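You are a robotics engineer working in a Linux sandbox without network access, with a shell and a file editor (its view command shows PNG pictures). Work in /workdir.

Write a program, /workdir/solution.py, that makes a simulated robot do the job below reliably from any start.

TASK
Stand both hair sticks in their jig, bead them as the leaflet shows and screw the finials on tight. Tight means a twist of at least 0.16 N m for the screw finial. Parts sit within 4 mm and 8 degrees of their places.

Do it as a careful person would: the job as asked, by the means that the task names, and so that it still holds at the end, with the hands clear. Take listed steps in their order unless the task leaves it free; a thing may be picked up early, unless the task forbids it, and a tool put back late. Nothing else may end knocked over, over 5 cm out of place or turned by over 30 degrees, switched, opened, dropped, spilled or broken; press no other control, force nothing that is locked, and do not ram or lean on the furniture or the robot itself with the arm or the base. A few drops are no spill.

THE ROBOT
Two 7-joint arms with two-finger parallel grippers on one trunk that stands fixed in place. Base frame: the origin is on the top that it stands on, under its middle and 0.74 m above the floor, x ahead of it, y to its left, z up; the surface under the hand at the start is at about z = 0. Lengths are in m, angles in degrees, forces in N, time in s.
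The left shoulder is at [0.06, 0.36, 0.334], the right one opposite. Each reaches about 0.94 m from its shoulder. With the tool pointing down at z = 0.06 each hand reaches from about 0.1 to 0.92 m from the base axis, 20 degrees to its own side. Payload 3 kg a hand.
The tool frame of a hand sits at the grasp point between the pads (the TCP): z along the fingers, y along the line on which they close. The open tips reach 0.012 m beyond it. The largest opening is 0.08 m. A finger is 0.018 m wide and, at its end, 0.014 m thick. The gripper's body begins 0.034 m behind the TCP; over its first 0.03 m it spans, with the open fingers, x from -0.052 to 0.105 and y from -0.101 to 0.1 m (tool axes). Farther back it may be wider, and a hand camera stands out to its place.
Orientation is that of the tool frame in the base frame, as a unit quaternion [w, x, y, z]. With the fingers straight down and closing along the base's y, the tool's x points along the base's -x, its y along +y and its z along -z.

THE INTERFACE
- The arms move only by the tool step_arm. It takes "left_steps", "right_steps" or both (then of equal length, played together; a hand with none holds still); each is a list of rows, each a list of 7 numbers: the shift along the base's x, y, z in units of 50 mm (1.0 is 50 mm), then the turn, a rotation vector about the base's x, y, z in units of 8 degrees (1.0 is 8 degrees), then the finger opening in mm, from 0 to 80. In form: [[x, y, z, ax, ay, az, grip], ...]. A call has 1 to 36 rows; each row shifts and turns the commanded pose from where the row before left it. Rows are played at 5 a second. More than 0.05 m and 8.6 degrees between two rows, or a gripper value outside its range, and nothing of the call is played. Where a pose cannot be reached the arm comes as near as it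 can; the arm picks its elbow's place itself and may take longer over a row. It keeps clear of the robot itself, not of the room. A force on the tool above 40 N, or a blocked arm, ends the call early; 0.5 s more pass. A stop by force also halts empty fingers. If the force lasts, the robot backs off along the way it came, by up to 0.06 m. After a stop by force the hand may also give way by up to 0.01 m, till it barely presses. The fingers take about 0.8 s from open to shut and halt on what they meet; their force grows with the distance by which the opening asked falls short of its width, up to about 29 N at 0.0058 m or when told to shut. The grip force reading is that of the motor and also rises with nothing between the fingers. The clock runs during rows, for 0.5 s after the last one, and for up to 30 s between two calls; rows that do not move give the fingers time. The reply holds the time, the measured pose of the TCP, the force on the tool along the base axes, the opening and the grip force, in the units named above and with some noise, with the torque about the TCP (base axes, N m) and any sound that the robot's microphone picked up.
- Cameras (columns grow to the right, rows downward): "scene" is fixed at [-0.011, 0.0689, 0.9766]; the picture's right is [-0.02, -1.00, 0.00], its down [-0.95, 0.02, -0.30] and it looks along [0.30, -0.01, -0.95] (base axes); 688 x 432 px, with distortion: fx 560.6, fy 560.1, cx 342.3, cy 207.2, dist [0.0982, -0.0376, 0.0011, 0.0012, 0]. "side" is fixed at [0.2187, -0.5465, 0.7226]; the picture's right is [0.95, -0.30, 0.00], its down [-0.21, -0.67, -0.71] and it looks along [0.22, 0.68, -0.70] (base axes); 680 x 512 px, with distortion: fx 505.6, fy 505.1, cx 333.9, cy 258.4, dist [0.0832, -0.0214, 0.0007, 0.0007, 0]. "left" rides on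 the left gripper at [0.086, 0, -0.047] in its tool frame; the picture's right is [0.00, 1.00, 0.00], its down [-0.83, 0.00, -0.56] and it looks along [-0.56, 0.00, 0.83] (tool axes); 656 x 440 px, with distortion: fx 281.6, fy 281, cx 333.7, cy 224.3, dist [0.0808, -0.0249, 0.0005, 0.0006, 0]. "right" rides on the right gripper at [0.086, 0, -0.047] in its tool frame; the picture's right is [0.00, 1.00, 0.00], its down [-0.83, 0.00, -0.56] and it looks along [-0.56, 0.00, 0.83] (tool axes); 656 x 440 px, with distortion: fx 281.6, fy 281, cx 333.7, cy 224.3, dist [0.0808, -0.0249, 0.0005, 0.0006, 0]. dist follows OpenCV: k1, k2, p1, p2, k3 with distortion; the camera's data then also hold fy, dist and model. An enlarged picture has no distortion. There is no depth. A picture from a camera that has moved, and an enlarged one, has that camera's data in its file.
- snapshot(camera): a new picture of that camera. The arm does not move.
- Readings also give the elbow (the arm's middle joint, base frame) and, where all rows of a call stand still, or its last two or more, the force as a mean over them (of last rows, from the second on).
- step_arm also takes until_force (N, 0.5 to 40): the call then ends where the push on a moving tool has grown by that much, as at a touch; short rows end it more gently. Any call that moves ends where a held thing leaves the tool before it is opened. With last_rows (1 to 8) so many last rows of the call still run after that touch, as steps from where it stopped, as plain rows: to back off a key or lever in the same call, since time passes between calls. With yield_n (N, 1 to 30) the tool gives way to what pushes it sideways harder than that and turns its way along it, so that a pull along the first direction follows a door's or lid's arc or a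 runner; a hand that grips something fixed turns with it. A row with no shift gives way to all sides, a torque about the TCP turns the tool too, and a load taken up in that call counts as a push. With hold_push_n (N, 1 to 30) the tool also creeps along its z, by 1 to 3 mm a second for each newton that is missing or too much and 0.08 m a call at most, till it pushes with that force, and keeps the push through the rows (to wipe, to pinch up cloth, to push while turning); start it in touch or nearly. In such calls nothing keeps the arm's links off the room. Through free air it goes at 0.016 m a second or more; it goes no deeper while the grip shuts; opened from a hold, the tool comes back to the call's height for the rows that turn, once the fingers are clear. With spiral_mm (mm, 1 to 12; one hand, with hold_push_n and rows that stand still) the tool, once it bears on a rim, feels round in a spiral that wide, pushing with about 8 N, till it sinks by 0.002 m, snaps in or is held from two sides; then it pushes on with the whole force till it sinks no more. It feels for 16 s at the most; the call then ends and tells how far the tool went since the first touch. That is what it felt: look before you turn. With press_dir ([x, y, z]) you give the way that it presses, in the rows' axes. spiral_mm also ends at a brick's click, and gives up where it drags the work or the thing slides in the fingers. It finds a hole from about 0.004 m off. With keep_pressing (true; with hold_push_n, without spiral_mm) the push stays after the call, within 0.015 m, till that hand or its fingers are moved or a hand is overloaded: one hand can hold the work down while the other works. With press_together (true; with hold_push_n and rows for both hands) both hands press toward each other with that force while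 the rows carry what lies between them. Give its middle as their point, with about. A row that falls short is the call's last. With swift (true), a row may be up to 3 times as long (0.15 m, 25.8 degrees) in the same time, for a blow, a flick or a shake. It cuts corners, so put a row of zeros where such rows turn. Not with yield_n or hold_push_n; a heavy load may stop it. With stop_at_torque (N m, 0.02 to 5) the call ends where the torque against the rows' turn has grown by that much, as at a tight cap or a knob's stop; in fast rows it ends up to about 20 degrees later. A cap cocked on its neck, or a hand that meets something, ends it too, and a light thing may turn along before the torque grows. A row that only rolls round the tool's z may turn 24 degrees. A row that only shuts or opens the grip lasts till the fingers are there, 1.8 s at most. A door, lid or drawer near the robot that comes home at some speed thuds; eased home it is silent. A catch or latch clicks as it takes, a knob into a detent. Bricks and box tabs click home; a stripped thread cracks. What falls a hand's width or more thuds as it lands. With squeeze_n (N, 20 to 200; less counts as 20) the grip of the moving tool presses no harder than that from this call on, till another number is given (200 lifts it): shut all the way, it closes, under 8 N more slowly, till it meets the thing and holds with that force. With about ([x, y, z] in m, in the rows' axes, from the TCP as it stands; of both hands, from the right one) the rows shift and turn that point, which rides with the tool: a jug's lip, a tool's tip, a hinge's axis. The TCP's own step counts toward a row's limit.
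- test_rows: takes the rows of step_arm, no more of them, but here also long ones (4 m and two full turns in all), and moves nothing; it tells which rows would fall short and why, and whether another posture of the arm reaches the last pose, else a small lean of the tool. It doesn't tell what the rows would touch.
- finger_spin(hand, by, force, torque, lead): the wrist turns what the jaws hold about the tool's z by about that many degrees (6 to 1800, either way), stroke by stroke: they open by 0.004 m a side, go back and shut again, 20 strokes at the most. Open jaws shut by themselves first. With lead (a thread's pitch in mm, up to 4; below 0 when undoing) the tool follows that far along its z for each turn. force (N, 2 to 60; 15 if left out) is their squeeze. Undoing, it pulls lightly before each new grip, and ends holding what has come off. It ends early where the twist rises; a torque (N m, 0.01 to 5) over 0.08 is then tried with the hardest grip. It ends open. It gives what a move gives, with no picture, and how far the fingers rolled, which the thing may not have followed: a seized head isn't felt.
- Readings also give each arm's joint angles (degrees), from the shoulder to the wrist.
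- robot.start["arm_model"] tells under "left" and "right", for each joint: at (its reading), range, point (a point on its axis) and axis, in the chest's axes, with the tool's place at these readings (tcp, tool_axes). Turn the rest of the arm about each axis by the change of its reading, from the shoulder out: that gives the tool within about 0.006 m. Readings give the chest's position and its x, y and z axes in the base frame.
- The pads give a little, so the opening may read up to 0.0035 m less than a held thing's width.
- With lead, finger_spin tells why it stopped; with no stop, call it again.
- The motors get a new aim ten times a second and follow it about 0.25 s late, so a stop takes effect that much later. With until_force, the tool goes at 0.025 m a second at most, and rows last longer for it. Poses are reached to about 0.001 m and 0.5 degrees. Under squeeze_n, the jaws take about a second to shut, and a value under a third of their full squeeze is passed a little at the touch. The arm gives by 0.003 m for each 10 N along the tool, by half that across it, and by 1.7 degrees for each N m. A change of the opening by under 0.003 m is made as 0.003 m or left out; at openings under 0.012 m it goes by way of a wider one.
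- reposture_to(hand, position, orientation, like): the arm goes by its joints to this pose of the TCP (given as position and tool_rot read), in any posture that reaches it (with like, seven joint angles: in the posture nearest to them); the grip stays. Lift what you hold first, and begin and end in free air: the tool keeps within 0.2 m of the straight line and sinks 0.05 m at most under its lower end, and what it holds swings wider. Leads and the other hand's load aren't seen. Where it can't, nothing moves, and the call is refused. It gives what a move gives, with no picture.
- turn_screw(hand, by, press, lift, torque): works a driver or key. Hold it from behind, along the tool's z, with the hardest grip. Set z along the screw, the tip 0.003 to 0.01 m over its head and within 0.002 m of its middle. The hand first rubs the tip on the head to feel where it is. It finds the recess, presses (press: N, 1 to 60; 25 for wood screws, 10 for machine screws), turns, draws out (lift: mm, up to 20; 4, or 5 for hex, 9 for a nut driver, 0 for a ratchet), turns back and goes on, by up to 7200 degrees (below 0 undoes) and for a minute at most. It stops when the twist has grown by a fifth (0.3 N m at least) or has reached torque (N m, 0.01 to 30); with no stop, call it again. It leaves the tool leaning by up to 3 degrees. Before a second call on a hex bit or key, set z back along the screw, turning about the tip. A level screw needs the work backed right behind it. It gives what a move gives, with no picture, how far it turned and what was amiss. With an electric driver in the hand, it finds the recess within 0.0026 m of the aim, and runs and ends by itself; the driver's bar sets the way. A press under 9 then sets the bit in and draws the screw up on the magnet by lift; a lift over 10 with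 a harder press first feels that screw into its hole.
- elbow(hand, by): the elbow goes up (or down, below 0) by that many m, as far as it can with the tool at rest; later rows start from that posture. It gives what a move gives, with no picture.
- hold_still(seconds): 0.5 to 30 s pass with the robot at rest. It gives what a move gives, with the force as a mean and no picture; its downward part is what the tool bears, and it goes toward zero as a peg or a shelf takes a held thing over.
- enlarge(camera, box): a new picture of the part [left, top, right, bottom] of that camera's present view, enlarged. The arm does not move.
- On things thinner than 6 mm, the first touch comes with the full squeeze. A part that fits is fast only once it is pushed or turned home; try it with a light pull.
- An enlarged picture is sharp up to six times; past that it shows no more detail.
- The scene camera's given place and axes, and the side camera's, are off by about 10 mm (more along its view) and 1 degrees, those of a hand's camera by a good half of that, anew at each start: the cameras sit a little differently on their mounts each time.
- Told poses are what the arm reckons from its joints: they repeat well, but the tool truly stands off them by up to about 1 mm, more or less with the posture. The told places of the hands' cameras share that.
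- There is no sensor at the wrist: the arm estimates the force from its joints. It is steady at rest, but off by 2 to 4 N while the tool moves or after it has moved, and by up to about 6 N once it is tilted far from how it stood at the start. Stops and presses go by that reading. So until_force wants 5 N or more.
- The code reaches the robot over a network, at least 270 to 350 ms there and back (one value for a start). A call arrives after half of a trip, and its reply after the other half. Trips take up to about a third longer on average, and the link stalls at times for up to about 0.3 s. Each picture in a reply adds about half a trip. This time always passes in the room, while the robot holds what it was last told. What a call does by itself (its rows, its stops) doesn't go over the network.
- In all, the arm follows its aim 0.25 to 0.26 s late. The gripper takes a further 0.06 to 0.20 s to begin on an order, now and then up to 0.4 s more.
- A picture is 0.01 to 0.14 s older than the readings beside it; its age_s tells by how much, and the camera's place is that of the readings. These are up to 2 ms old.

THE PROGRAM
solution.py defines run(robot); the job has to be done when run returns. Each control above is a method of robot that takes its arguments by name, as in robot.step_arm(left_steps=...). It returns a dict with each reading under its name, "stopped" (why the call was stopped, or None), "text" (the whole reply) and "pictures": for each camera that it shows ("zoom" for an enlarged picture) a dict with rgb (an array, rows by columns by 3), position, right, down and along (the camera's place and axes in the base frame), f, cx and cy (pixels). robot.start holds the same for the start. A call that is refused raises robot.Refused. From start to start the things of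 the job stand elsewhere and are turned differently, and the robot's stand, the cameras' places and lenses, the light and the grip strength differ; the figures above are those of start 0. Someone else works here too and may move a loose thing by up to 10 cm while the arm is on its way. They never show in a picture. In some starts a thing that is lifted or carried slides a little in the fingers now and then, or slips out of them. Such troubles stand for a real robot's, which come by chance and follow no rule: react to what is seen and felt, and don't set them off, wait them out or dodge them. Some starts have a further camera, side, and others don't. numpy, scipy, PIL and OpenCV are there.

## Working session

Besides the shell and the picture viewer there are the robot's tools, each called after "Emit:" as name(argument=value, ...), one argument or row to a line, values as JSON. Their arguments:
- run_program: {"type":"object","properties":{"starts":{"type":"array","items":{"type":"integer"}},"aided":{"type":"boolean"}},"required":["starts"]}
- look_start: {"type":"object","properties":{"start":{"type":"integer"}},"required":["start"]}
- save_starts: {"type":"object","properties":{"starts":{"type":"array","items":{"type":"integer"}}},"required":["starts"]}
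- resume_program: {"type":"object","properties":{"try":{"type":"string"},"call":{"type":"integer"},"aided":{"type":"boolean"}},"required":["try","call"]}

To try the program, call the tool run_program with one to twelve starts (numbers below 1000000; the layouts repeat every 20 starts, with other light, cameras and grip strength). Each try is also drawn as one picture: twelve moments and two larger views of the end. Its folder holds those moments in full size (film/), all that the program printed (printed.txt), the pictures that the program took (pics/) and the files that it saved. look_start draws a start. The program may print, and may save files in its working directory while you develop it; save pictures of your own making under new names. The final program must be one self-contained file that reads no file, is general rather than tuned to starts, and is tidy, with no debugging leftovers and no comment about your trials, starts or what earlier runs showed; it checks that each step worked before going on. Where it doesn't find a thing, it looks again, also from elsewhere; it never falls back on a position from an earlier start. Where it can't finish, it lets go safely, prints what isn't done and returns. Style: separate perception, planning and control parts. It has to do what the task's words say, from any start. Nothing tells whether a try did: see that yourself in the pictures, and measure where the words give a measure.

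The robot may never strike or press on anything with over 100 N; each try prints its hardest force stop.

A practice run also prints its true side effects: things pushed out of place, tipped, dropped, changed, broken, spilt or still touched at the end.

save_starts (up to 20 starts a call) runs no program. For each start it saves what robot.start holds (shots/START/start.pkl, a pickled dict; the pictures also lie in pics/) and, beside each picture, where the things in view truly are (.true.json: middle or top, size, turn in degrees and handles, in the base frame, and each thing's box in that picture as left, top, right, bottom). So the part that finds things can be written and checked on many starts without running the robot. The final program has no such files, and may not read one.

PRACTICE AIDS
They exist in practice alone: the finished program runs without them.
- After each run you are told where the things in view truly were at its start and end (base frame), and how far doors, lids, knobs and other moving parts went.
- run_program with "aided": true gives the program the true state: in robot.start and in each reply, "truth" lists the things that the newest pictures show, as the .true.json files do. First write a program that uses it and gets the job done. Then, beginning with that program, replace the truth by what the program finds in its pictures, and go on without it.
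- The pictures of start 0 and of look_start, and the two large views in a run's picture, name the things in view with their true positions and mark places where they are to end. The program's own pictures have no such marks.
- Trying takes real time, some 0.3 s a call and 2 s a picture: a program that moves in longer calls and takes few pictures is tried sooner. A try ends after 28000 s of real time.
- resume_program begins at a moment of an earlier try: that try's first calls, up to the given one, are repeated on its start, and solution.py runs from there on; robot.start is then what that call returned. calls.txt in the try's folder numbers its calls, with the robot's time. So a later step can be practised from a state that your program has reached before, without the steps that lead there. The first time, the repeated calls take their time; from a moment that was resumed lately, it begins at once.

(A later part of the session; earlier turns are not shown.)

```bash
cd /workdir && grep -E "to_take_part|to_fetch|to_lay|REFUSED|PRINT|to_thread|to_screw|to_tighten" runs/029_start132/trace.txt | grep -v "REFUSED" | sed 's/ \+/ /g' | cut -c1-185
```

```text
[124 191.8] to_take_part red round bead way right cost 3.77 n 2 p (217.7 342.3 66.3) z [-0.24 -0.04 -0.97] j [ 41. 68. 51. 74. -38. 64. -99.]; (217.7 342.3 19.8) yaw -0.0 3.8s
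[133 211.4] to_thread right way right cost 1.71 n 4 p (309.7 443.1 231.5) z [-0.05 0.24 -0.97] j [ 66. 63. 13. 38. -5. 67. -28.] 0.1s
[146 229.3] to_take_part gold spacer bead way left cost 5.50 n 2 p (303.5 274.8 65.1) z [-0.34 0.12 -0.93] j [ 13. 1. 6. 167. -1. 33. -180.]; (303.5 274.8 20.1) yaw -0.0 5.7s
[157 258.5] to_thread left way left cost 2.73 n 4 p (267.9 537.9 229.9) z [-0.27 -0.23 -0.93] j [ -44. -28. 4. 160. 2. 69. -182.] 0.2s
[170 275.6] to_take_part yellow barrel bead way right cost 3.40 n 2 p (294.5 225.3 67.5) z [-0.12 0.21 -0.97] j [ 49. 36. 18. 115. 3. 23. -60.]; (294.5 225.3 20.5) yaw 0.0 4.1s
[179 298.3] to_thread right way right cost 1.87 n 4 p (310.2 440.0 231.7) z [-0. 0.24 -0.97] j [ 57. 63. 35. 45. -28. 65. -10.] 0.1s
[192 316.0] to_take_part teal round bead way left cost 10.38 n 2 p (199.4 243.2 66.5) z [-0.04 0.24 -0.97] j [ 26. 18. 34. 159. 142. -25. 16.]; (199.4 243.2 20.0) yaw -0.0 4.8s
[192 316.0] to_fetch_part teal round bead way right cost 0.47 n 2 p (199.4 243.2 66.5) z [ 0. 0. -1.] j [ 58. 37. 19. 111. -20. 36. -24.] 3.6s
[199 336.6] to_take_part teal round bead way left cost 4.62 n 2 p (460.2 159.5 48.0) z [ 0.05 -0.13 -0.99] j [ 71. 26. -36. 143. 66. 21. -96.]; (460.2 159.5 0.0) yaw 180.0 8.8s
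[199 336.6] to_lay_for_threading right teal round bead way right cost 5.31 n 2 p (460.0 159.7 105.0) z [-0. 0. -1.] j [ 85. 43. -36. 101. 33. 47. 98.] 9.2s
[215 369.9] to_take_part teal round bead way left cost 4.58 n 2 p (459.8 160.0 48.2) z [ 0.05 -0.13 -0.99] j [ 70. 25. -35. 143. 66. 20. -95.]; (459.5 160.2 0.3) yaw 15.0 8.5s
[226 399.4] to_thread left way left cost 2.97 n 4 p (270.4 541.0 232.5) z [-0.13 -0.13 -0.98] j [ 24. -75. -65. 161. -53. 90. -139.] 0.3s
[241 420.1] to_take_part white barrel bead way right cost 4.51 n 2 p (265.3 332.9 67.1) z [-0.08 0.23 -0.97] j [ 62. 47. 12. 93. 0. 29. -41.]; (265.3 332.9 20.1) yaw 0.0 6.8s
[252 447.6] to_thread right way right cost 2.41 n 4 p (310.0 435.0 232.3) z [ 0.04 0.23 -0.97] j [ 51. 65. 48. 49. -45. 66. 6.] 0.1s
[265 466.6] to_take_part white barrel bead way left cost 7.20 n 2 p (256.3 283.4 67.4) z [-0.41 0.23 -0.88] j [-83. 71. 80. 163. -73. 88. 45.]; (256.3 283.4 20.4) yaw 0.0 7.4s
[295 539.1] PRINT Trouble at 'thread a white barrel bead on the left stick': the left arm finds no way there
[312 568.4] to_take_part white barrel bead way left cost 7.49 n 2 p (256.2 283.3 67.7) z [-0.41 0.23 -0.88] j [-76. 19. 88. 168. -36. 46. 20.]; (256.2 283.3 20.7) yaw -0.0 7.1s
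[321 593.8] to_thread left way left cost 2.16 n 4 p (292.1 494.7 245.2) z [-0.47 0. -0.88] j [-27. -27. 4. 157. -9. 76. -19.] 0.3s
[335 614.3] to_take_part purple round bead way right cost 3.37 n 2 p (360.0 315.8 66.5) z [-0.16 0.19 -0.97] j [ 55. 52. 12. 83. 5. 41. -72.]; (360.0 315.8 20.0) yaw -0.0 6.2s
[345 638.7] to_thread right way right cost 1.67 n 4 p (310.7 443.3 231.4) z [-0.04 0.24 -0.97] j [ 66. 63. 13. 39. -5. 67. -27.] 0.2s
[358 656.6] to_take_part red round bead way left cost 4.53 n 2 p (350.9 266.5 68.9) z [-0.41 0.23 -0.88] j [ 18. 9. 2. 154. -7. 45. -4.]; (350.9 266.5 19.9) yaw 0.0 8.7s
[368 683.2] to_thread left way left cost 1.90 n 4 p (291.6 495.3 246.2) z [-0.47 -0. -0.88] j [-16. -27. -7. 157. -13. 77. -15.] 0.3s
[381 702.1] to_take_part gold spacer bead way left cost 6.11 n 2 p (247.0 234.3 65.5) z [-0.23 0.41 -0.88] j [ 11. 0. 28. 169. -16. 39. -7.]; (247.0 234.3 20.5) yaw -0.0 6.8s
[388 720.5] to_thread left way left cost 1.97 n 4 p (292.3 494.9 243.7) z [-0.47 0. -0.88] j [-17. -27. -6. 157. -13. 76. -15.] 0.3s
[401 736.9] to_take_part gold finial way left cost 4.84 n 2 p (341.6 216.8 66.4) z [-0.31 0.18 -0.93] j [ 20. 7. 7. 157. -3. 37. -180.]; (341.6 216.8 20.4) yaw -9.3 30.2s
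[408 780.7] to_screw left way left cost 3.49 n 5 p (269.9 457.9 230.7) z [-0.28 -0.23 -0.93] j [ 30. -68. -61. 164. -40. 89. -128.] 1.8s
[419 796.4] PRINT lifted right True
[436 827.6] to_tighten way left cost 4.50 n 6 p (309.1 430.3 240.1) z [-0.17 -0.3 -0.94] j [ 38. -71. -64. 162. -40. 83. 79.] 13.2s
[588 1142.9] PRINT The right finial took a twist of 0.23 N m.
[588 1142.9] to_take_part gold finial way left cost 10.85 n 2 p (208.9 292.3 66.4) z [-0.24 -0.04 -0.97] j [-36. 24. 61. 161. 145. -23. 70.]; (208.9 292.3 20.4) yaw -9.5 17.0s
[588 1142.9] to_fetch_part gold finial way right cost 1.38 n 2 p (208.9 292.3 66.4) z [-0.11 0.22 -0.97] j [ 60. 41. 16. 107. -2. 23. -42.] 5.9s
[599 1185.4] to_take_part gold finial way left cost 4.19 n 2 p (460.2 200.2 49.0) z [-0.3 -0.05 -0.95] j [ 10. 21. 9. 138. 9. 37. -159.]; (460.2 200.2 0.0) yaw 50.5 28.5s
[599 1185.4] to_lay_for_threading right gold finial way right cost 5.11 n 2 p (460.0 199.7 105.0) z [-0.24 0.02 -0.97] j [ 48. 45. 5. 85. 10. 59. -130.] 29.1s
[614 1237.8] to_take_part gold finial way left cost 4.20 n 2 p (460.8 200.1 48.5) z [-0.18 -0.1 -0.98] j [ 10. 19. 10. 144. 14. 26. 37.]; (460.9 200.1 0.0) yaw 18.4 26.8s
[623 1283.8] to_screw left way left cost 2.90 n 7 p (309.6 525.4 235.6) z [ 0.04 -0.21 -0.98] j [-39. -34. 0. 166. 13. 55. 54.] 2.3s
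[634 1300.7] PRINT lifted left False
[649 1325.2] to_tighten way left cost 3.62 n 7 p (309.8 520.9 235.5) z [-0. -0.21 -0.98] j [-28. -34. -10. 165. 5. 56. 51.] 11.1s
[776 1600.0] PRINT The left finial took a twist of 0.20 N m.
[778 1606.7] PRINT Both hair sticks are done.
```

Emit:
run_program(
  starts=[146,152,147,158,140,141,143,144,148,149,150,151],
)

```text
start 146: the program ran to its end; ended at 1488 s after 703 calls; force stops 0; side effects: none; picture: runs/031_start146/film.png
truly, at the start (base frame, m): hair stick middle [0.186, 0.739, 0.025], turned 15.0 degrees; spacer bead middle [0.314, 0.246, 0.024], turned -75.0 degrees; round bead middle [0.234, 0.173, 0.028], turned -75.0 degrees; barrel bead middle [0.254, 0.282, 0.028], turned -75.0 degrees; round bead middle [0.36, 0.259, 0.028], turned -75.0 degrees; spacer bead middle [0.28, 0.186, 0.024], turned -75.0 degrees; hair stick middle [0.234, 0.751, 0.025], turned 15.0 degrees; round bead middle [0.208, 0.27, 0.028], turned -75.0 degrees; barrel bead middle [0.327, 0.198, 0.028], turned -75.0 degrees; barrel bead middle [0.267, 0.234, 0.028], turned -75.0 degrees; round bead middle [0.347, 0.307, 0.028], turned -75.0 degrees; screw finial middle [0.221, 0.222, 0.03], turned 105.0 degrees; screw finial middle [0.373, 0.211, 0.03], turned 105.0 degrees; leaflet middle [0.572, 0.434, 0.133], turned -103.0 degrees; pearl board middle [0.397, -0.05, 0.012], turned -90.0 degrees; leaflet middle [0.584, -0.275, 0.133], turned -90.0 degrees
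truly, at the end (base frame, m): hair stick middle [0.284, 0.52, 0.102], turned -91.0 degrees; spacer bead middle [0.284, 0.52, 0.183], turned -14.0 degrees; round bead middle [0.284, 0.52, 0.14], turned -22.0 degrees; barrel bead middle [0.285, 0.44, 0.164], turned -79.0 degrees; round bead middle [0.284, 0.44, 0.132], turned -140.0 degrees; spacer bead middle [0.284, 0.52, 0.129], turned -24.0 degrees; hair stick middle [0.285, 0.44, 0.102], turned -93.0 degrees; round bead middle [0.284, 0.52, 0.171], turned 75.0 degrees; barrel bead middle [0.284, 0.441, 0.148], turned 130.0 degrees; barrel bead middle [0.284, 0.52, 0.156], turned -49.0 degrees; round bead middle [0.285, 0.44, 0.179], turned 131.0 degrees; screw finial middle [0.285, 0.44, 0.197], turned 150.0 degrees; screw finial middle [0.284, 0.52, 0.197], turned 128.0 degrees
[547 1131s] The right finial took a twist of 0.23 N m.
[694 1481s] The left finial took a twist of 0.19 N m.
[696 1488s] Both hair sticks are done.
real 2610s cpu 246s

start 152: the program ran to its end; ended at 1026 s after 522 calls; force stops 0; side effects: none; picture: runs/031_start152/film.png
truly, at the start (base frame, m): hair stick middle [0.133, 0.677, 0.025], turned 21.0 degrees; spacer bead middle [0.303, 0.275, 0.024], turned -101.0 degrees; round bead middle [0.2, 0.244, 0.028], turned -101.0 degrees; barrel bead middle [0.265, 0.333, 0.028], turned -101.0 degrees; round bead middle [0.351, 0.266, 0.028], turned -101.0 degrees; spacer bead middle [0.247, 0.235, 0.024], turned -101.0 degrees; hair stick middle [0.18, 0.695, 0.025], turned 21.0 degrees; round bead middle [0.218, 0.342, 0.028], turned -101.0 degrees; barrel bead middle [0.294, 0.226, 0.028], turned -101.0 degrees; barrel bead middle [0.256, 0.284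, 0.028], turned -101.0 degrees; round bead middle [0.36, 0.315, 0.028], turned -101.0 degrees; screw finial middle [0.209, 0.293, 0.03], turned 79.0 degrees; screw finial middle [0.341, 0.217, 0.03], turned 79.0 degrees; leaflet middle [0.614, 0.497, 0.133], turned -94.0 degrees; snap pearl middle [0.397, 0.0, 0.027], turned 90.0 degrees; pearl board middle [0.397, -0.05, 0.012], turned -90.0 degrees
truly, at the end (base frame, m): hair stick middle [0.285, 0.52, 0.102], turned -90.0 degrees; spacer bead middle [0.285, 0.52, 0.129], turned -41.0 degrees; round bead middle [0.284, 0.52, 0.141], turned 145.0 degrees; barrel bead middle [0.549, 0.253, 0.008], turned -101.0 degrees; round bead middle [0.351, 0.266, 0.028], turned -101.0 degrees; spacer bead middle [0.247, 0.235, 0.024], turned -105.0 degrees; hair stick middle [0.285, 0.44, 0.102], turned -90.0 degrees; round bead middle [0.285, 0.44, 0.133], turned 162.0 degrees; barrel bead middle [0.285, 0.44, 0.148], turned -130.0 degrees; barrel bead middle [0.285, 0.44, 0.164], turned 139.0 degrees; round bead middle [0.36, 0.315, 0.028], turned -101.0 degrees; screw finial middle [0.209, 0.293, 0.03], turned 79.0 degrees; screw finial middle [0.341, 0.217, 0.03], turned 79.0 degrees
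[198 374s] Trouble at 'thread a teal round bead on the left stick': the right hand is empty
[274 512s] Trouble at 'thread a teal round bead on the left stick': the teal round bead does not sit on the stick
[342 669s] Trouble at 'thread a white barrel bead on the left stick': the white barrel bead is no longer where it was
[372 722s] Trouble at 'thread a white barrel bead on the left stick': neither arm can reach there
[401 782s] Trouble at 'thread a white barrel bead on the left stick': neither arm can reach there
[430 839s] Trouble at 'thread a white barrel bead on the left stick': neither arm can reach there
[460 896s] Trouble at 'thread a white barrel bead on the left stick': neither arm can reach there
[490 954s] Trouble at 'thread a white barrel bead on the left stick': neither arm can reach there
[520 1015s] Trouble at 'thread a white barrel bead on the left stick': neither arm can reach there
[522 1026s] Not done: thread a white barrel bead on the left stick; thread a purple round bead on the right stick; thread a red round bead on the left stick; thread a gold spacer bead on the left stick; start a finial on the right stick; screw the right finial tight; start a finial on the left stick; screw the left finial tight
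real 1494s cpu 196s

start 147: the program ran to its end; ended at 1043 s after 531 calls; force stops 0; side effects: none; picture: runs/031_start147/film.png
truly, at the start (base frame, m): hair stick middle [0.264, 0.199, 0.025], turned 31.0 degrees; spacer bead middle [0.36, -0.209, 0.024], turned -58.0 degrees; round bead middle [0.305, -0.302, 0.028], turned -58.0 degrees; barrel bead middle [0.293, -0.192, 0.028], turned -58.0 degrees; round bead middle [0.401, -0.184, 0.028], turned -58.0 degrees; spacer bead middle [0.346, -0.277, 0.024], turned -58.0 degrees; hair stick middle [0.306, 0.225, 0.025], turned 31.0 degrees; round bead middle [0.252, -0.217, 0.028], turned -58.0 degrees; barrel bead middle [0.387, -0.252, 0.028], turned -58.0 degrees; barrel bead middle [0.319, -0.234, 0.028], turned -58.0 degrees; round bead middle [0.375, -0.141, 0.028], turned -58.0 degrees; screw finial middle [0.279, -0.26, 0.03], turned 122.0 degrees; screw finial middle [0.427, -0.226, 0.03], turned 122.0 degrees; leaflet middle [0.627, 0.039, 0.133], turned -89.0 degrees; snap pearl middle [0.397, -0.5, 0.027], turned 90.0 degrees; bead board middle [0.34, -0.222, 0.013], turned -58.0 degrees
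truly, at the end (base frame, m): hair stick middle [0.285, 0.02, 0.102], turned -94.0 degrees; spacer bead middle [0.285, 0.02, 0.183], turned -102.0 degrees; round bead middle [0.285, 0.02, 0.14], turned -69.0 degrees; barrel bead middle [0.285, 0.02, 0.156], turned -43.0 degrees; round bead middle [0.285, 0.02, 0.171], turned -56.0 degrees; spacer bead middle [0.285, 0.02, 0.129], turned -72.0 degrees; hair stick middle [0.285, -0.06, 0.102], turned -89.0 degrees; round bead middle [0.286, -0.06, 0.132], turned -16.0 degrees; barrel bead middle [0.285, -0.06, 0.148], turned -61.0 degrees; barrel bead middle [0.285, -0.06, 0.164], turned -16.0 degrees; round bead middle [0.285, -0.06, 0.179], turned -61.0 degrees; screw finial middle [0.285, 0.02, 0.197], turned 46.0 degrees; screw finial middle [0.285, -0.06, 0.197], turned 127.0 degrees
[436 814s] The right finial took a twist of 0.19 N m.
[528 1035s] The left finial took a twist of 0.20 N m.
[531 1043s] Both hair sticks are done.
real 1891s cpu 81s

start 158: the program ran to its end; ended at 1017 s after 516 calls; force stops 0; side effects: none; picture: runs/031_start158/film.png
truly, at the start (base frame, m): hair stick middle [0.263, 0.217, 0.025], turned -29.0 degrees; spacer bead middle [0.331, -0.217, 0.024], turned -83.0 degrees; round bead middle [0.241, -0.278, 0.028], turned -83.0 degrees; barrel bead middle [0.277, -0.173, 0.028], turned -83.0 degrees; round bead middle [0.378, -0.212, 0.028], turned -83.0 degrees; spacer bead middle [0.289, -0.272, 0.024], turned -83.0 degrees; hair stick middle [0.307, 0.192, 0.025], turned -29.0 degrees; round bead middle [0.23, -0.179, 0.028], turned -83.0 degrees; barrel bead middle [0.336, -0.267, 0.028], turned -83.0 degrees; barrel bead middle [0.283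, -0.223, 0.028], turned -83.0 degrees; round bead middle [0.373, -0.162, 0.028], turned -83.0 degrees; screw finial middle [0.235, -0.228, 0.03], turned 97.0 degrees; screw finial middle [0.384, -0.261, 0.03], turned 97.0 degrees; leaflet middle [0.547, -0.07, 0.133], turned -93.0 degrees; bead board middle [0.307, -0.22, 0.013], turned -83.0 degrees; snap pearl middle [0.397, -0.5, 0.027], turned 90.0 degrees
truly, at the end (base frame, m): hair stick middle [0.285, -0.06, 0.102], turned -92.0 degrees; spacer bead middle [0.286, 0.02, 0.129], turned -60.0 degrees; round bead middle [0.286, 0.02, 0.14], turned -61.0 degrees; barrel bead middle [0.286, -0.06, 0.164], turned -58.0 degrees; round bead middle [0.286, 0.019, 0.171], turned -92.0 degrees; spacer bead middle [0.286, 0.019, 0.183], turned -93.0 degrees; hair stick middle [0.286, 0.02, 0.102], turned -93.0 degrees; round bead middle [0.285, -0.06, 0.132], turned -58.0 degrees; barrel bead middle [0.285, -0.06, 0.148], turned -86.0 degrees; barrel bead middle [0.286, 0.02, 0.156], turned -61.0 degrees; round bead middle [0.286, -0.06, 0.179], turned -118.0 degrees; screw finial middle [0.285, -0.06, 0.197], turned 145.0 degrees; screw finial middle [0.286, 0.02, 0.197], turned -10.0 degrees
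[390 717s] The right finial took a twist of 0.24 N m.
[513 1009s] The left finial took a twist of 0.19 N m.
[516 1017s] Both hair sticks are done.
real 1758s cpu 82s

start 140: the program ran to its end; ended at 1168 s after 626 calls; force stops 0; side effects: none; picture: runs/031_start140/film.png
truly, at the start (base frame, m): hair stick middle [0.238, 0.312, 0.025], turned 15.0 degrees; spacer bead middle [0.303, -0.137, 0.024], turned -66.0 degrees; round bead middle [0.236, -0.222, 0.028], turned -66.0 degrees; barrel bead middle [0.239, -0.111, 0.028], turned -66.0 degrees; round bead middle [0.347, -0.117, 0.028], turned -66.0 degrees; spacer bead middle [0.279, -0.202, 0.024], turned -66.0 degrees; hair stick middle [0.287, 0.324, 0.025], turned 15.0 degrees; round bead middle [0.195, -0.131, 0.028], turned -66.0 degrees; barrel bead middle [0.323, -0.183, 0.028], turned -66.0 degrees; barrel bead middle [0.259, -0.157, 0.028], turned -66.0 degrees; round bead middle [0.326, -0.072, 0.028], turned -66.0 degrees; screw finial middle [0.215, -0.176, 0.03], turned 114.0 degrees; screw finial middle [0.367, -0.163, 0.03], turned 114.0 degrees; leaflet middle [0.59, 0.057, 0.133], turned -81.0 degrees; stick rest middle [0.258, 0.334, 0.011], turned -75.0 degrees; snap pearl middle [0.397, -0.4, 0.027], turned 90.0 degrees
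truly, at the end (base frame, m): hair stick middle [0.285, 0.12, 0.102], turned -90.0 degrees; spacer bead middle [0.286, 0.12, 0.183], turned -160.0 degrees; round bead middle [0.286, 0.12, 0.14], turned -39.0 degrees; barrel bead middle [0.284, 0.04, 0.164], turned -39.0 degrees; round bead middle [0.286, 0.12, 0.171], turned -67.0 degrees; spacer bead middle [0.285, 0.12, 0.129], turned -68.0 degrees; hair stick middle [0.285, 0.04, 0.102], turned -89.0 degrees; round bead middle [0.284, 0.04, 0.132], turned -35.0 degrees; barrel bead middle [0.284, 0.04, 0.148], turned -39.0 degrees; barrel bead middle [0.285, 0.119, 0.156], turned -38.0 degrees; round bead middle [0.284, 0.04, 0.179], turned -66.0 degrees; screw finial middle [0.285, 0.12, 0.197], turned 90.0 degrees; screw finial middle [0.285, 0.04, 0.197], turned -77.0 degrees
[154 268s] Trouble at 'thread a gold spacer bead on the left stick': cannot make out the gold spacer bead and the rod's tip
[157 276s] Trouble at clearing the hands: the left hand is empty
[510 893s] The right finial took a twist of 0.24 N m.
[621 1158s] The left finial took a twist of 0.23 N m.
[624 1168s] Both hair sticks are done.
real 2017s cpu 121s

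start 141: the program ran to its end; ended at 1158 s after 641 calls; force stops 0; side effects: none; picture: runs/031_start141/film.png
truly, at the start (base frame, m): hair stick middle [0.244, 0.275, 0.025], turned 1.0 degrees; spacer bead middle [0.164, -0.193, 0.024], turned -113.0 degrees; round bead middle [0.056, -0.201, 0.028], turned -113.0 degrees; barrel bead middle [0.14, -0.128, 0.028], turned -113.0 degrees; round bead middle [0.208, -0.212, 0.028], turned -113.0 degrees; spacer bead middle [0.1, -0.22, 0.024], turned -113.0 degrees; hair stick middle [0.294, 0.276, 0.025], turned 1.0 degrees; round bead middle [0.096, -0.109, 0.028], turned -113.0 degrees; barrel bead middle [0.145, -0.239, 0.028], turned -113.0 degrees; barrel bead middle [0.12, -0.174, 0.028], turned -113.0 degrees; round bead middle [0.228, -0.166, 0.028], turned -113.0 degrees; screw finial middle [0.076, -0.155, 0.03], turned 67.0 degrees; screw finial middle [0.189, -0.258, 0.03], turned 67.0 degrees; leaflet middle [0.537, 0.141, 0.133], turned -85.0 degrees; snap pearl middle [0.347, -0.45, 0.027], turned 90.0 degrees; snap pearl middle [0.347, -0.5, 0.027], turned 90.0 degrees
truly, at the end (base frame, m): hair stick middle [0.235, 0.07, 0.102], turned -93.0 degrees; spacer bead middle [0.235, 0.07, 0.129], turned -90.0 degrees; round bead middle [0.235, 0.07, 0.14], turned 92.0 degrees; barrel bead middle [0.235, 0.07, 0.156], turned -89.0 degrees; round bead middle [0.235, 0.07, 0.171], turned -89.0 degrees; spacer bead middle [0.235, 0.07, 0.183], turned 153.0 degrees; hair stick middle [0.236, -0.01, 0.102], turned -90.0 degrees; round bead middle [0.236, -0.01, 0.132], turned -55.0 degrees; barrel bead middle [0.236, -0.01, 0.148], turned 0.0 degrees; barrel bead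 middle [0.236, -0.01, 0.164], turned -94.0 degrees; round bead middle [0.236, -0.01, 0.179], turned -122.0 degrees; screw finial middle [0.235, 0.07, 0.197], turned 100.0 degrees; screw finial middle [0.236, -0.01, 0.197], turned 115.0 degrees
[240 376s] Trouble at 'thread a yellow barrel bead on the right stick': the yellow barrel bead does not sit on the stick
[545 927s] The right finial took a twist of 0.20 N m.
[638 1148s] The left finial took a twist of 0.21 N m.
[641 1158s] Both hair sticks are done.
real 2029s cpu 112s

start 143: the program ran to its end; ended at 1780 s after 825 calls; force stops 0; side effects: none; picture: runs/031_start143/film.png
truly, at the start (base frame, m): hair stick middle [0.326, 0.241, 0.025], turned 2.0 degrees; spacer bead middle [0.296, -0.175, 0.024], turned -104.0 degrees; round bead middle [0.191, -0.201, 0.028], turned -104.0 degrees; barrel bead middle [0.261, -0.115, 0.028], turned -104.0 degrees; round bead middle [0.343, -0.187, 0.028], turned -104.0 degrees; spacer bead middle [0.237, -0.212, 0.024], turned -104.0 degrees; hair stick middle [0.376, 0.243, 0.025], turned 2.0 degrees; round bead middle [0.215, -0.104, 0.028], turned -104.0 degrees; barrel bead middle [0.284, -0.224, 0.028], turned -104.0 degrees; barrel bead middle [0.249, -0.164, 0.028], turned -104.0 degrees; round bead middle [0.355, -0.138, 0.028], turned -104.0 degrees; screw finial middle [0.203, -0.152, 0.03], turned 76.0 degrees; screw finial middle [0.331, -0.235, 0.03], turned 76.0 degrees; leaflet middle [0.55, 0.121, 0.133], turned -85.0 degrees; stick rest middle [0.351, 0.259, 0.011], turned -88.0 degrees; snap pearl middle [0.347, -0.45, 0.027], turned 90.0 degrees
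truly, at the end (base frame, m): hair stick middle [0.235, -0.01, 0.102], turned -92.0 degrees; spacer bead middle [0.236, 0.07, 0.183], turned -91.0 degrees; round bead middle [0.236, 0.07, 0.14], turned -82.0 degrees; barrel bead middle [0.236, 0.07, 0.156], turned -107.0 degrees; round bead middle [0.236, -0.01, 0.132], turned -117.0 degrees; spacer bead middle [0.236, 0.07, 0.129], turned -108.0 degrees; hair stick middle [0.235, 0.07, 0.102], turned -91.0 degrees; round bead middle [0.236, 0.07, 0.171], turned 10.0 degrees; barrel bead middle [0.236, -0.01, 0.148], turned -89.0 degrees; barrel bead middle [0.236, -0.01, 0.164], turned -119.0 degrees; round bead middle [0.236, -0.009, 0.179], turned -123.0 degrees; screw finial middle [0.236, 0.07, 0.197], turned 83.0 degrees; screw finial middle [0.235, -0.01, 0.197], turned -164.0 degrees
[290 494s] Trouble at 'thread a gold spacer bead on the left stick': the left hand is empty
[343 582s] Trouble at 'start a finial on the right stick': the gold finial is no longer where it was
[452 836s] The right finial took a twist of 0.19 N m.
[539 1094s] Trouble at 'start a finial on the left stick': cannot make out the gold finial and the rod's tip
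[587 1203s] Trouble at 'start a finial on the left stick': cannot make out the gold finial and the rod's tip
[628 1312s] Trouble at 'start a finial on the left stick': the right hand is empty
[818 1770s] The left finial took a twist of 0.18 N m.
[821 1780s] Both hair sticks are done.
real 3026s cpu 366s

start 144: the program ran to its end; ended at 1033 s after 515 calls; force stops 0; side effects: none; picture: runs/031_start144/film.png
truly, at the start (base frame, m): hair stick middle [0.229, 0.286, 0.025], turned -19.0 degrees; spacer bead middle [0.228, -0.148, 0.024], turned -51.0 degrees; round bead middle [0.185, -0.247, 0.028], turned -51.0 degrees; barrel bead middle [0.159, -0.139, 0.028], turned -51.0 degrees; round bead middle [0.265, -0.117, 0.028], turned -51.0 degrees; spacer bead middle [0.222, -0.217, 0.024], turned -51.0 degrees; hair stick middle [0.276, 0.269, 0.025], turned -19.0 degrees; round bead middle [0.122, -0.169, 0.028], turned -51.0 degrees; barrel bead middle [0.259, -0.187, 0.028], turned -51.0 degrees; barrel bead middle [0.191, -0.178, 0.028], turned -51.0 degrees; round bead middle [0.234, -0.079, 0.028], turned -51.0 degrees; screw finial middle [0.153, -0.208, 0.03], turned 129.0 degrees; screw finial middle [0.297, -0.156, 0.03], turned 129.0 degrees; leaflet middle [0.558, -0.069, 0.133], turned -78.0 degrees; snap pearl middle [0.397, -0.45, 0.027], turned 90.0 degrees; bead board middle [0.209, -0.163, 0.013], turned -51.0 degrees
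truly, at the end (base frame, m): hair stick middle [0.284, 0.07, 0.102], turned -92.0 degrees; spacer bead middle [0.284, 0.069, 0.183], turned -26.0 degrees; round bead middle [0.284, 0.069, 0.14], turned -117.0 degrees; barrel bead middle [0.284, 0.07, 0.156], turned -27.0 degrees; round bead middle [0.285, -0.009, 0.132], turned -54.0 degrees; spacer bead middle [0.284, 0.07, 0.129], turned 4.0 degrees; hair stick middle [0.285, -0.01, 0.102], turned -88.0 degrees; round bead middle [0.283, 0.069, 0.171], turned 4.0 degrees; barrel bead middle [0.285, -0.01, 0.148], turned -27.0 degrees; barrel bead middle [0.285, -0.01, 0.164], turned -27.0 degrees; round bead middle [0.285, -0.01, 0.179], turned -58.0 degrees; screw finial middle [0.284, 0.069, 0.197], turned -151.0 degrees; screw finial middle [0.285, -0.01, 0.197], turned -148.0 degrees
[418 790s] The right finial took a twist of 0.20 N m.
[512 1023s] The left finial took a twist of 0.19 N m.
[515 1033s] Both hair sticks are done.
real 1811s cpu 94s

start 148: the program ran to its end; ended at 1058 s after 545 calls; force stops 0; side effects: none; picture: runs/031_start148/film.png
truly, at the start (base frame, m): hair stick middle [0.201, 0.141, 0.025], turned 21.0 degrees; spacer bead middle [0.341, -0.282, 0.024], turned -108.0 degrees; round bead middle [0.234, -0.299, 0.028], turned -108.0 degrees; barrel bead middle [0.311, -0.219, 0.028], turned -108.0 degrees; round bead middle [0.386, -0.297, 0.028], turned -108.0 degrees; spacer bead middle [0.279, -0.314, 0.024], turned -108.0 degrees; hair stick middle [0.248, 0.159, 0.025], turned 21.0 degrees; round bead middle [0.266, -0.204, 0.028], turned -108.0 degrees; barrel bead middle [0.325, -0.329, 0.028], turned -108.0 degrees; barrel bead middle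 [0.295, -0.266, 0.028], turned -108.0 degrees; round bead middle [0.402, -0.249, 0.028], turned -108.0 degrees; screw finial middle [0.25, -0.251, 0.03], turned 72.0 degrees; screw finial middle [0.37, -0.344, 0.03], turned 72.0 degrees; leaflet middle [0.559, 0.078, 0.133], turned -83.0 degrees; snap pearl middle [0.397, -0.5, 0.027], turned 90.0 degrees; snap pearl middle [0.397, -0.55, 0.027], turned 90.0 degrees
truly, at the end (base frame, m): hair stick middle [0.285, 0.02, 0.102], turned -89.0 degrees; spacer bead middle [0.285, 0.02, 0.183], turned -96.0 degrees; round bead middle [0.285, 0.02, 0.14], turned -51.0 degrees; barrel bead middle [0.285, 0.02, 0.156], turned -81.0 degrees; round bead middle [0.286, -0.059, 0.132], turned -112.0 degrees; spacer bead middle [0.285, 0.02, 0.129], turned -79.0 degrees; hair stick middle [0.285, -0.06, 0.102], turned -91.0 degrees; round bead middle [0.285, 0.02, 0.171], turned -81.0 degrees; barrel bead middle [0.285, -0.06, 0.148], turned -110.0 degrees; barrel bead middle [0.285, -0.059, 0.164], turned -81.0 degrees; round bead middle [0.285, -0.059, 0.179], turned -112.0 degrees; screw finial middle [0.285, 0.02, 0.197], turned -15.0 degrees; screw finial middle [0.285, -0.06, 0.197], turned 111.0 degrees
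[435 796s] The right finial took a twist of 0.18 N m.
[542 1050s] The left finial took a twist of 0.20 N m.
[545 1058s] Both hair sticks are done.
real 1922s cpu 68s

start 149: the program ran to its end; ended at 1028 s after 536 calls; force stops 1, the hardest at 40 N; side effects: none; picture: runs/031_start149/film.png
truly, at the start (base frame, m): hair stick middle [0.281, 0.2, 0.025], turned 21.0 degrees; spacer bead middle [0.297, -0.207, 0.024], turned -82.0 degrees; round bead middle [0.209, -0.27, 0.028], turned -82.0 degrees; barrel bead middle [0.242, -0.165, 0.028], turned -82.0 degrees; round bead middle [0.344, -0.2, 0.028], turned -82.0 degrees; spacer bead middle [0.256, -0.264, 0.024], turned -82.0 degrees; hair stick middle [0.327, 0.219, 0.025], turned 21.0 degrees; round bead middle [0.194, -0.172, 0.028], turned -82.0 degrees; barrel bead middle [0.304, -0.257, 0.028], turned -82.0 degrees; barrel bead middle [0.249, -0.214, 0.028], turned -82.0 degrees; round bead middle [0.337, -0.151, 0.028], turned -82.0 degrees; screw finial middle [0.202, -0.221, 0.03], turned 98.0 degrees; screw finial middle [0.351, -0.25, 0.03], turned 98.0 degrees; leaflet middle [0.54, 0.041, 0.133], turned -96.0 degrees; stick rest middle [0.298, 0.225, 0.011], turned -69.0 degrees; bead board middle [0.273, -0.211, 0.013], turned -82.0 degrees
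truly, at the end (base frame, m): hair stick middle [0.235, 0.07, 0.102], turned -93.0 degrees; spacer bead middle [0.235, 0.071, 0.129], turned -87.0 degrees; round bead middle [0.235, 0.07, 0.14], turned -32.0 degrees; barrel bead middle [0.233, -0.01, 0.164], turned -88.0 degrees; round bead middle [0.236, 0.07, 0.171], turned -90.0 degrees; spacer bead middle [0.236, 0.07, 0.183], turned -60.0 degrees; hair stick middle [0.234, -0.01, 0.102], turned -93.0 degrees; round bead middle [0.234, -0.011, 0.132], turned -28.0 degrees; barrel bead middle [0.233, -0.01, 0.148], turned -87.0 degrees; barrel bead middle [0.236, 0.07, 0.156], turned -90.0 degrees; round bead middle [0.233, -0.01, 0.179], turned -87.0 degrees; screw finial middle [0.233, -0.01, 0.197], turned 143.0 degrees; screw finial middle [0.235, 0.07, 0.197], turned 57.0 degrees
[85 147s] Trouble at 'stand the left stick': neither arm can reach there
[439 798s] The right finial took a twist of 0.19 N m.
[533 1017s] The left finial took a twist of 0.19 N m.
[536 1028s] Both hair sticks are done.
real 1788s cpu 82s

start 150: the program ran to its end; ended at 1024 s after 522 calls; force stops 0; side effects: none; picture: runs/031_start150/film.png
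truly, at the start (base frame, m): hair stick middle [0.249, 0.265, 0.025], turned 17.0 degrees; spacer bead middle [0.263, -0.168, 0.024], turned -105.0 degrees; round bead middle [0.158, -0.191, 0.028], turned -105.0 degrees; barrel bead middle [0.23, -0.107, 0.028], turned -105.0 degrees; round bead middle [0.31, -0.18, 0.028], turned -105.0 degrees; spacer bead middle [0.204, -0.204, 0.024], turned -105.0 degrees; hair stick middle [0.297, 0.279, 0.025], turned 17.0 degrees; round bead middle [0.184, -0.094, 0.028], turned -105.0 degrees; barrel bead middle [0.25, -0.216, 0.028], turned -105.0 degrees; barrel bead middle [0.217, -0.155, 0.028], turned -105.0 degrees; round bead middle [0.323, -0.132, 0.028], turned -105.0 degrees; screw finial middle [0.171, -0.143, 0.03], turned 75.0 degrees; screw finial middle [0.297, -0.229, 0.03], turned 75.0 degrees; leaflet middle [0.553, 0.143, 0.133], turned -102.0 degrees; stick rest middle [0.268, 0.288, 0.011], turned -73.0 degrees; snap pearl middle [0.397, -0.4, 0.027], turned 90.0 degrees
truly, at the end (base frame, m): hair stick middle [0.285, 0.12, 0.102], turned -88.0 degrees; spacer bead middle [0.284, 0.12, 0.183], turned -77.0 degrees; round bead middle [0.284, 0.12, 0.14], turned -76.0 degrees; barrel bead middle [0.284, 0.12, 0.156], turned -78.0 degrees; round bead middle [0.285, 0.04, 0.132], turned -110.0 degrees; spacer bead middle [0.285, 0.12, 0.129], turned -83.0 degrees; hair stick middle [0.285, 0.04, 0.102], turned -92.0 degrees; round bead middle [0.284, 0.12, 0.171], turned -106.0 degrees; barrel bead middle [0.285, 0.041, 0.148], turned -80.0 degrees; barrel bead middle [0.286, 0.04, 0.164], turned -82.0 degrees; round bead middle [0.285, 0.04, 0.179], turned -81.0 degrees; screw finial middle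 [0.284, 0.12, 0.197], turned 60.0 degrees; screw finial middle [0.286, 0.04, 0.197], turned 69.0 degrees
[87 161s] Trouble at 'stand the left stick': neither arm can reach there
[419 770s] The right finial took a twist of 0.19 N m.
[519 1013s] The left finial took a twist of 0.20 N m.
[522 1023s] Both hair sticks are done.
real 1835s cpu 85s

start 151: the program ran to its end; ended at 1084 s after 578 calls; force stops 0; side effects: none; picture: runs/031_start151/film.png
truly, at the start (base frame, m): hair stick middle [0.241, 0.24, 0.025], turned -2.0 degrees; spacer bead middle [0.359, -0.238, 0.024], turned -67.0 degrees; round bead middle [0.29, -0.321, 0.028], turned -67.0 degrees; barrel bead middle [0.296, -0.21, 0.028], turned -67.0 degrees; round bead middle [0.404, -0.219, 0.028], turned -67.0 degrees; spacer bead middle [0.334, -0.302, 0.024], turned -67.0 degrees; hair stick middle [0.291, 0.238, 0.025], turned -2.0 degrees; round bead middle [0.251, -0.228, 0.028], turned -67.0 degrees; barrel bead middle [0.379, -0.284, 0.028], turned -67.0 degrees; barrel bead middle [0.315, -0.256, 0.028], turned -67.0 degrees; round bead middle [0.384, -0.173, 0.028], turned -67.0 degrees; screw finial middle [0.271, -0.275, 0.03], turned 113.0 degrees; screw finial middle [0.423, -0.265, 0.03], turned 113.0 degrees; bead board middle [0.337, -0.247, 0.013], turned -67.0 degrees; leaflet middle [0.59, -0.073, 0.133], turned -85.0 degrees; snap pearl middle [0.397, -0.5, 0.027], turned 90.0 degrees
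truly, at the end (base frame, m): hair stick middle [0.285, 0.02, 0.102], turned -90.0 degrees; spacer bead middle [0.286, 0.02, 0.183], turned -71.0 degrees; round bead middle [0.286, 0.02, 0.14], turned -35.0 degrees; barrel bead middle [0.286, 0.02, 0.156], turned -70.0 degrees; round bead middle [0.282, -0.06, 0.132], turned -78.0 degrees; spacer bead middle [0.286, 0.02, 0.129], turned -67.0 degrees; hair stick middle [0.283, -0.059, 0.102], turned -90.0 degrees; round bead middle [0.286, 0.02, 0.171], turned -40.0 degrees; barrel bead middle [0.282, -0.059, 0.148], turned -51.0 degrees; barrel bead middle [0.281, -0.059, 0.164], turned -79.0 degrees; round bead middle [0.281, -0.058, 0.179], turned -80.0 degrees; screw finial middle [0.285, 0.02, 0.197], turned 34.0 degrees; screw finial middle [0.281, -0.058, 0.197], turned 94.0 degrees
[163 278s] Trouble at 'thread a yellow barrel bead on the right stick': the left hand is empty
[488 869s] The right finial took a twist of 0.21 N m.
[575 1076s] The left finial took a twist of 0.20 N m.
[578 1084s] Both hair sticks are done.
real 1904s cpu 100s
```

```bash
cd /workdir; ls; wc -l src/*.py; ls runs | tail -20; ls runs/031_start152; cat runs/031_start152/printed.txt | head -60
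```

```text
build.py
dev.py
ed.py
exp
meas.py
mont.py
pics
runs
rv.py
shots
solution.py
src
start0
tmp
tv.py
    14 src/a_head.py
    99 src/b_geometry.py
    77 src/c_kit.py
   115 src/d_view.py
   147 src/e_search.py
   113 src/f_fit.py
   130 src/g_shapes.py
    64 src/ga_eye.py
   215 src/gb_find.py
   145 src/h_arm.py
   156 src/i_planner.py
   116 src/ib_bench.py
   306 src/j_ways.py
   232 src/k_control.py
   206 src/l_scout.py
   418 src/m_job.py
  2553 total
029_start133
029_start134
029_start135
029_start136
029_start137
029_start138
029_start139
030_start127
031_start140
031_start141
031_start143
031_start144
031_start146
031_start147
031_start148
031_start149
031_start150
031_start151
031_start152
031_start158
calls.txt
data.pkl
film
film.png
pics
printed.txt
solution.py
trace.txt
[198 374s] Trouble at 'thread a teal round bead on the left stick': the right hand is empty
[274 512s] Trouble at 'thread a teal round bead on the left stick': the teal round bead does not sit on the stick
[342 669s] Trouble at 'thread a white barrel bead on the left stick': the white barrel bead is no longer where it was
[372 722s] Trouble at 'thread a white barrel bead on the left stick': neither arm can reach there
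[401 782s] Trouble at 'thread a white barrel bead on the left stick': neither arm can reach there
[430 839s] Trouble at 'thread a white barrel bead on the left stick': neither arm can reach there
[460 896s] Trouble at 'thread a white barrel bead on the left stick': neither arm can reach there
[490 954s] Trouble at 'thread a white barrel bead on the left stick': neither arm can reach there
[520 1015s] Trouble at 'thread a white barrel bead on the left stick': neither arm can reach there
[522 1026s] Not done: thread a white barrel bead on the left stick; thread a purple round bead on the right stick; thread a red round bead on the left stick; thread a gold spacer bead on the left stick; start a finial on the right stick; screw the right finial tight; start a finial on the left stick; screw the left finial tight
real 1494s cpu 196s
```

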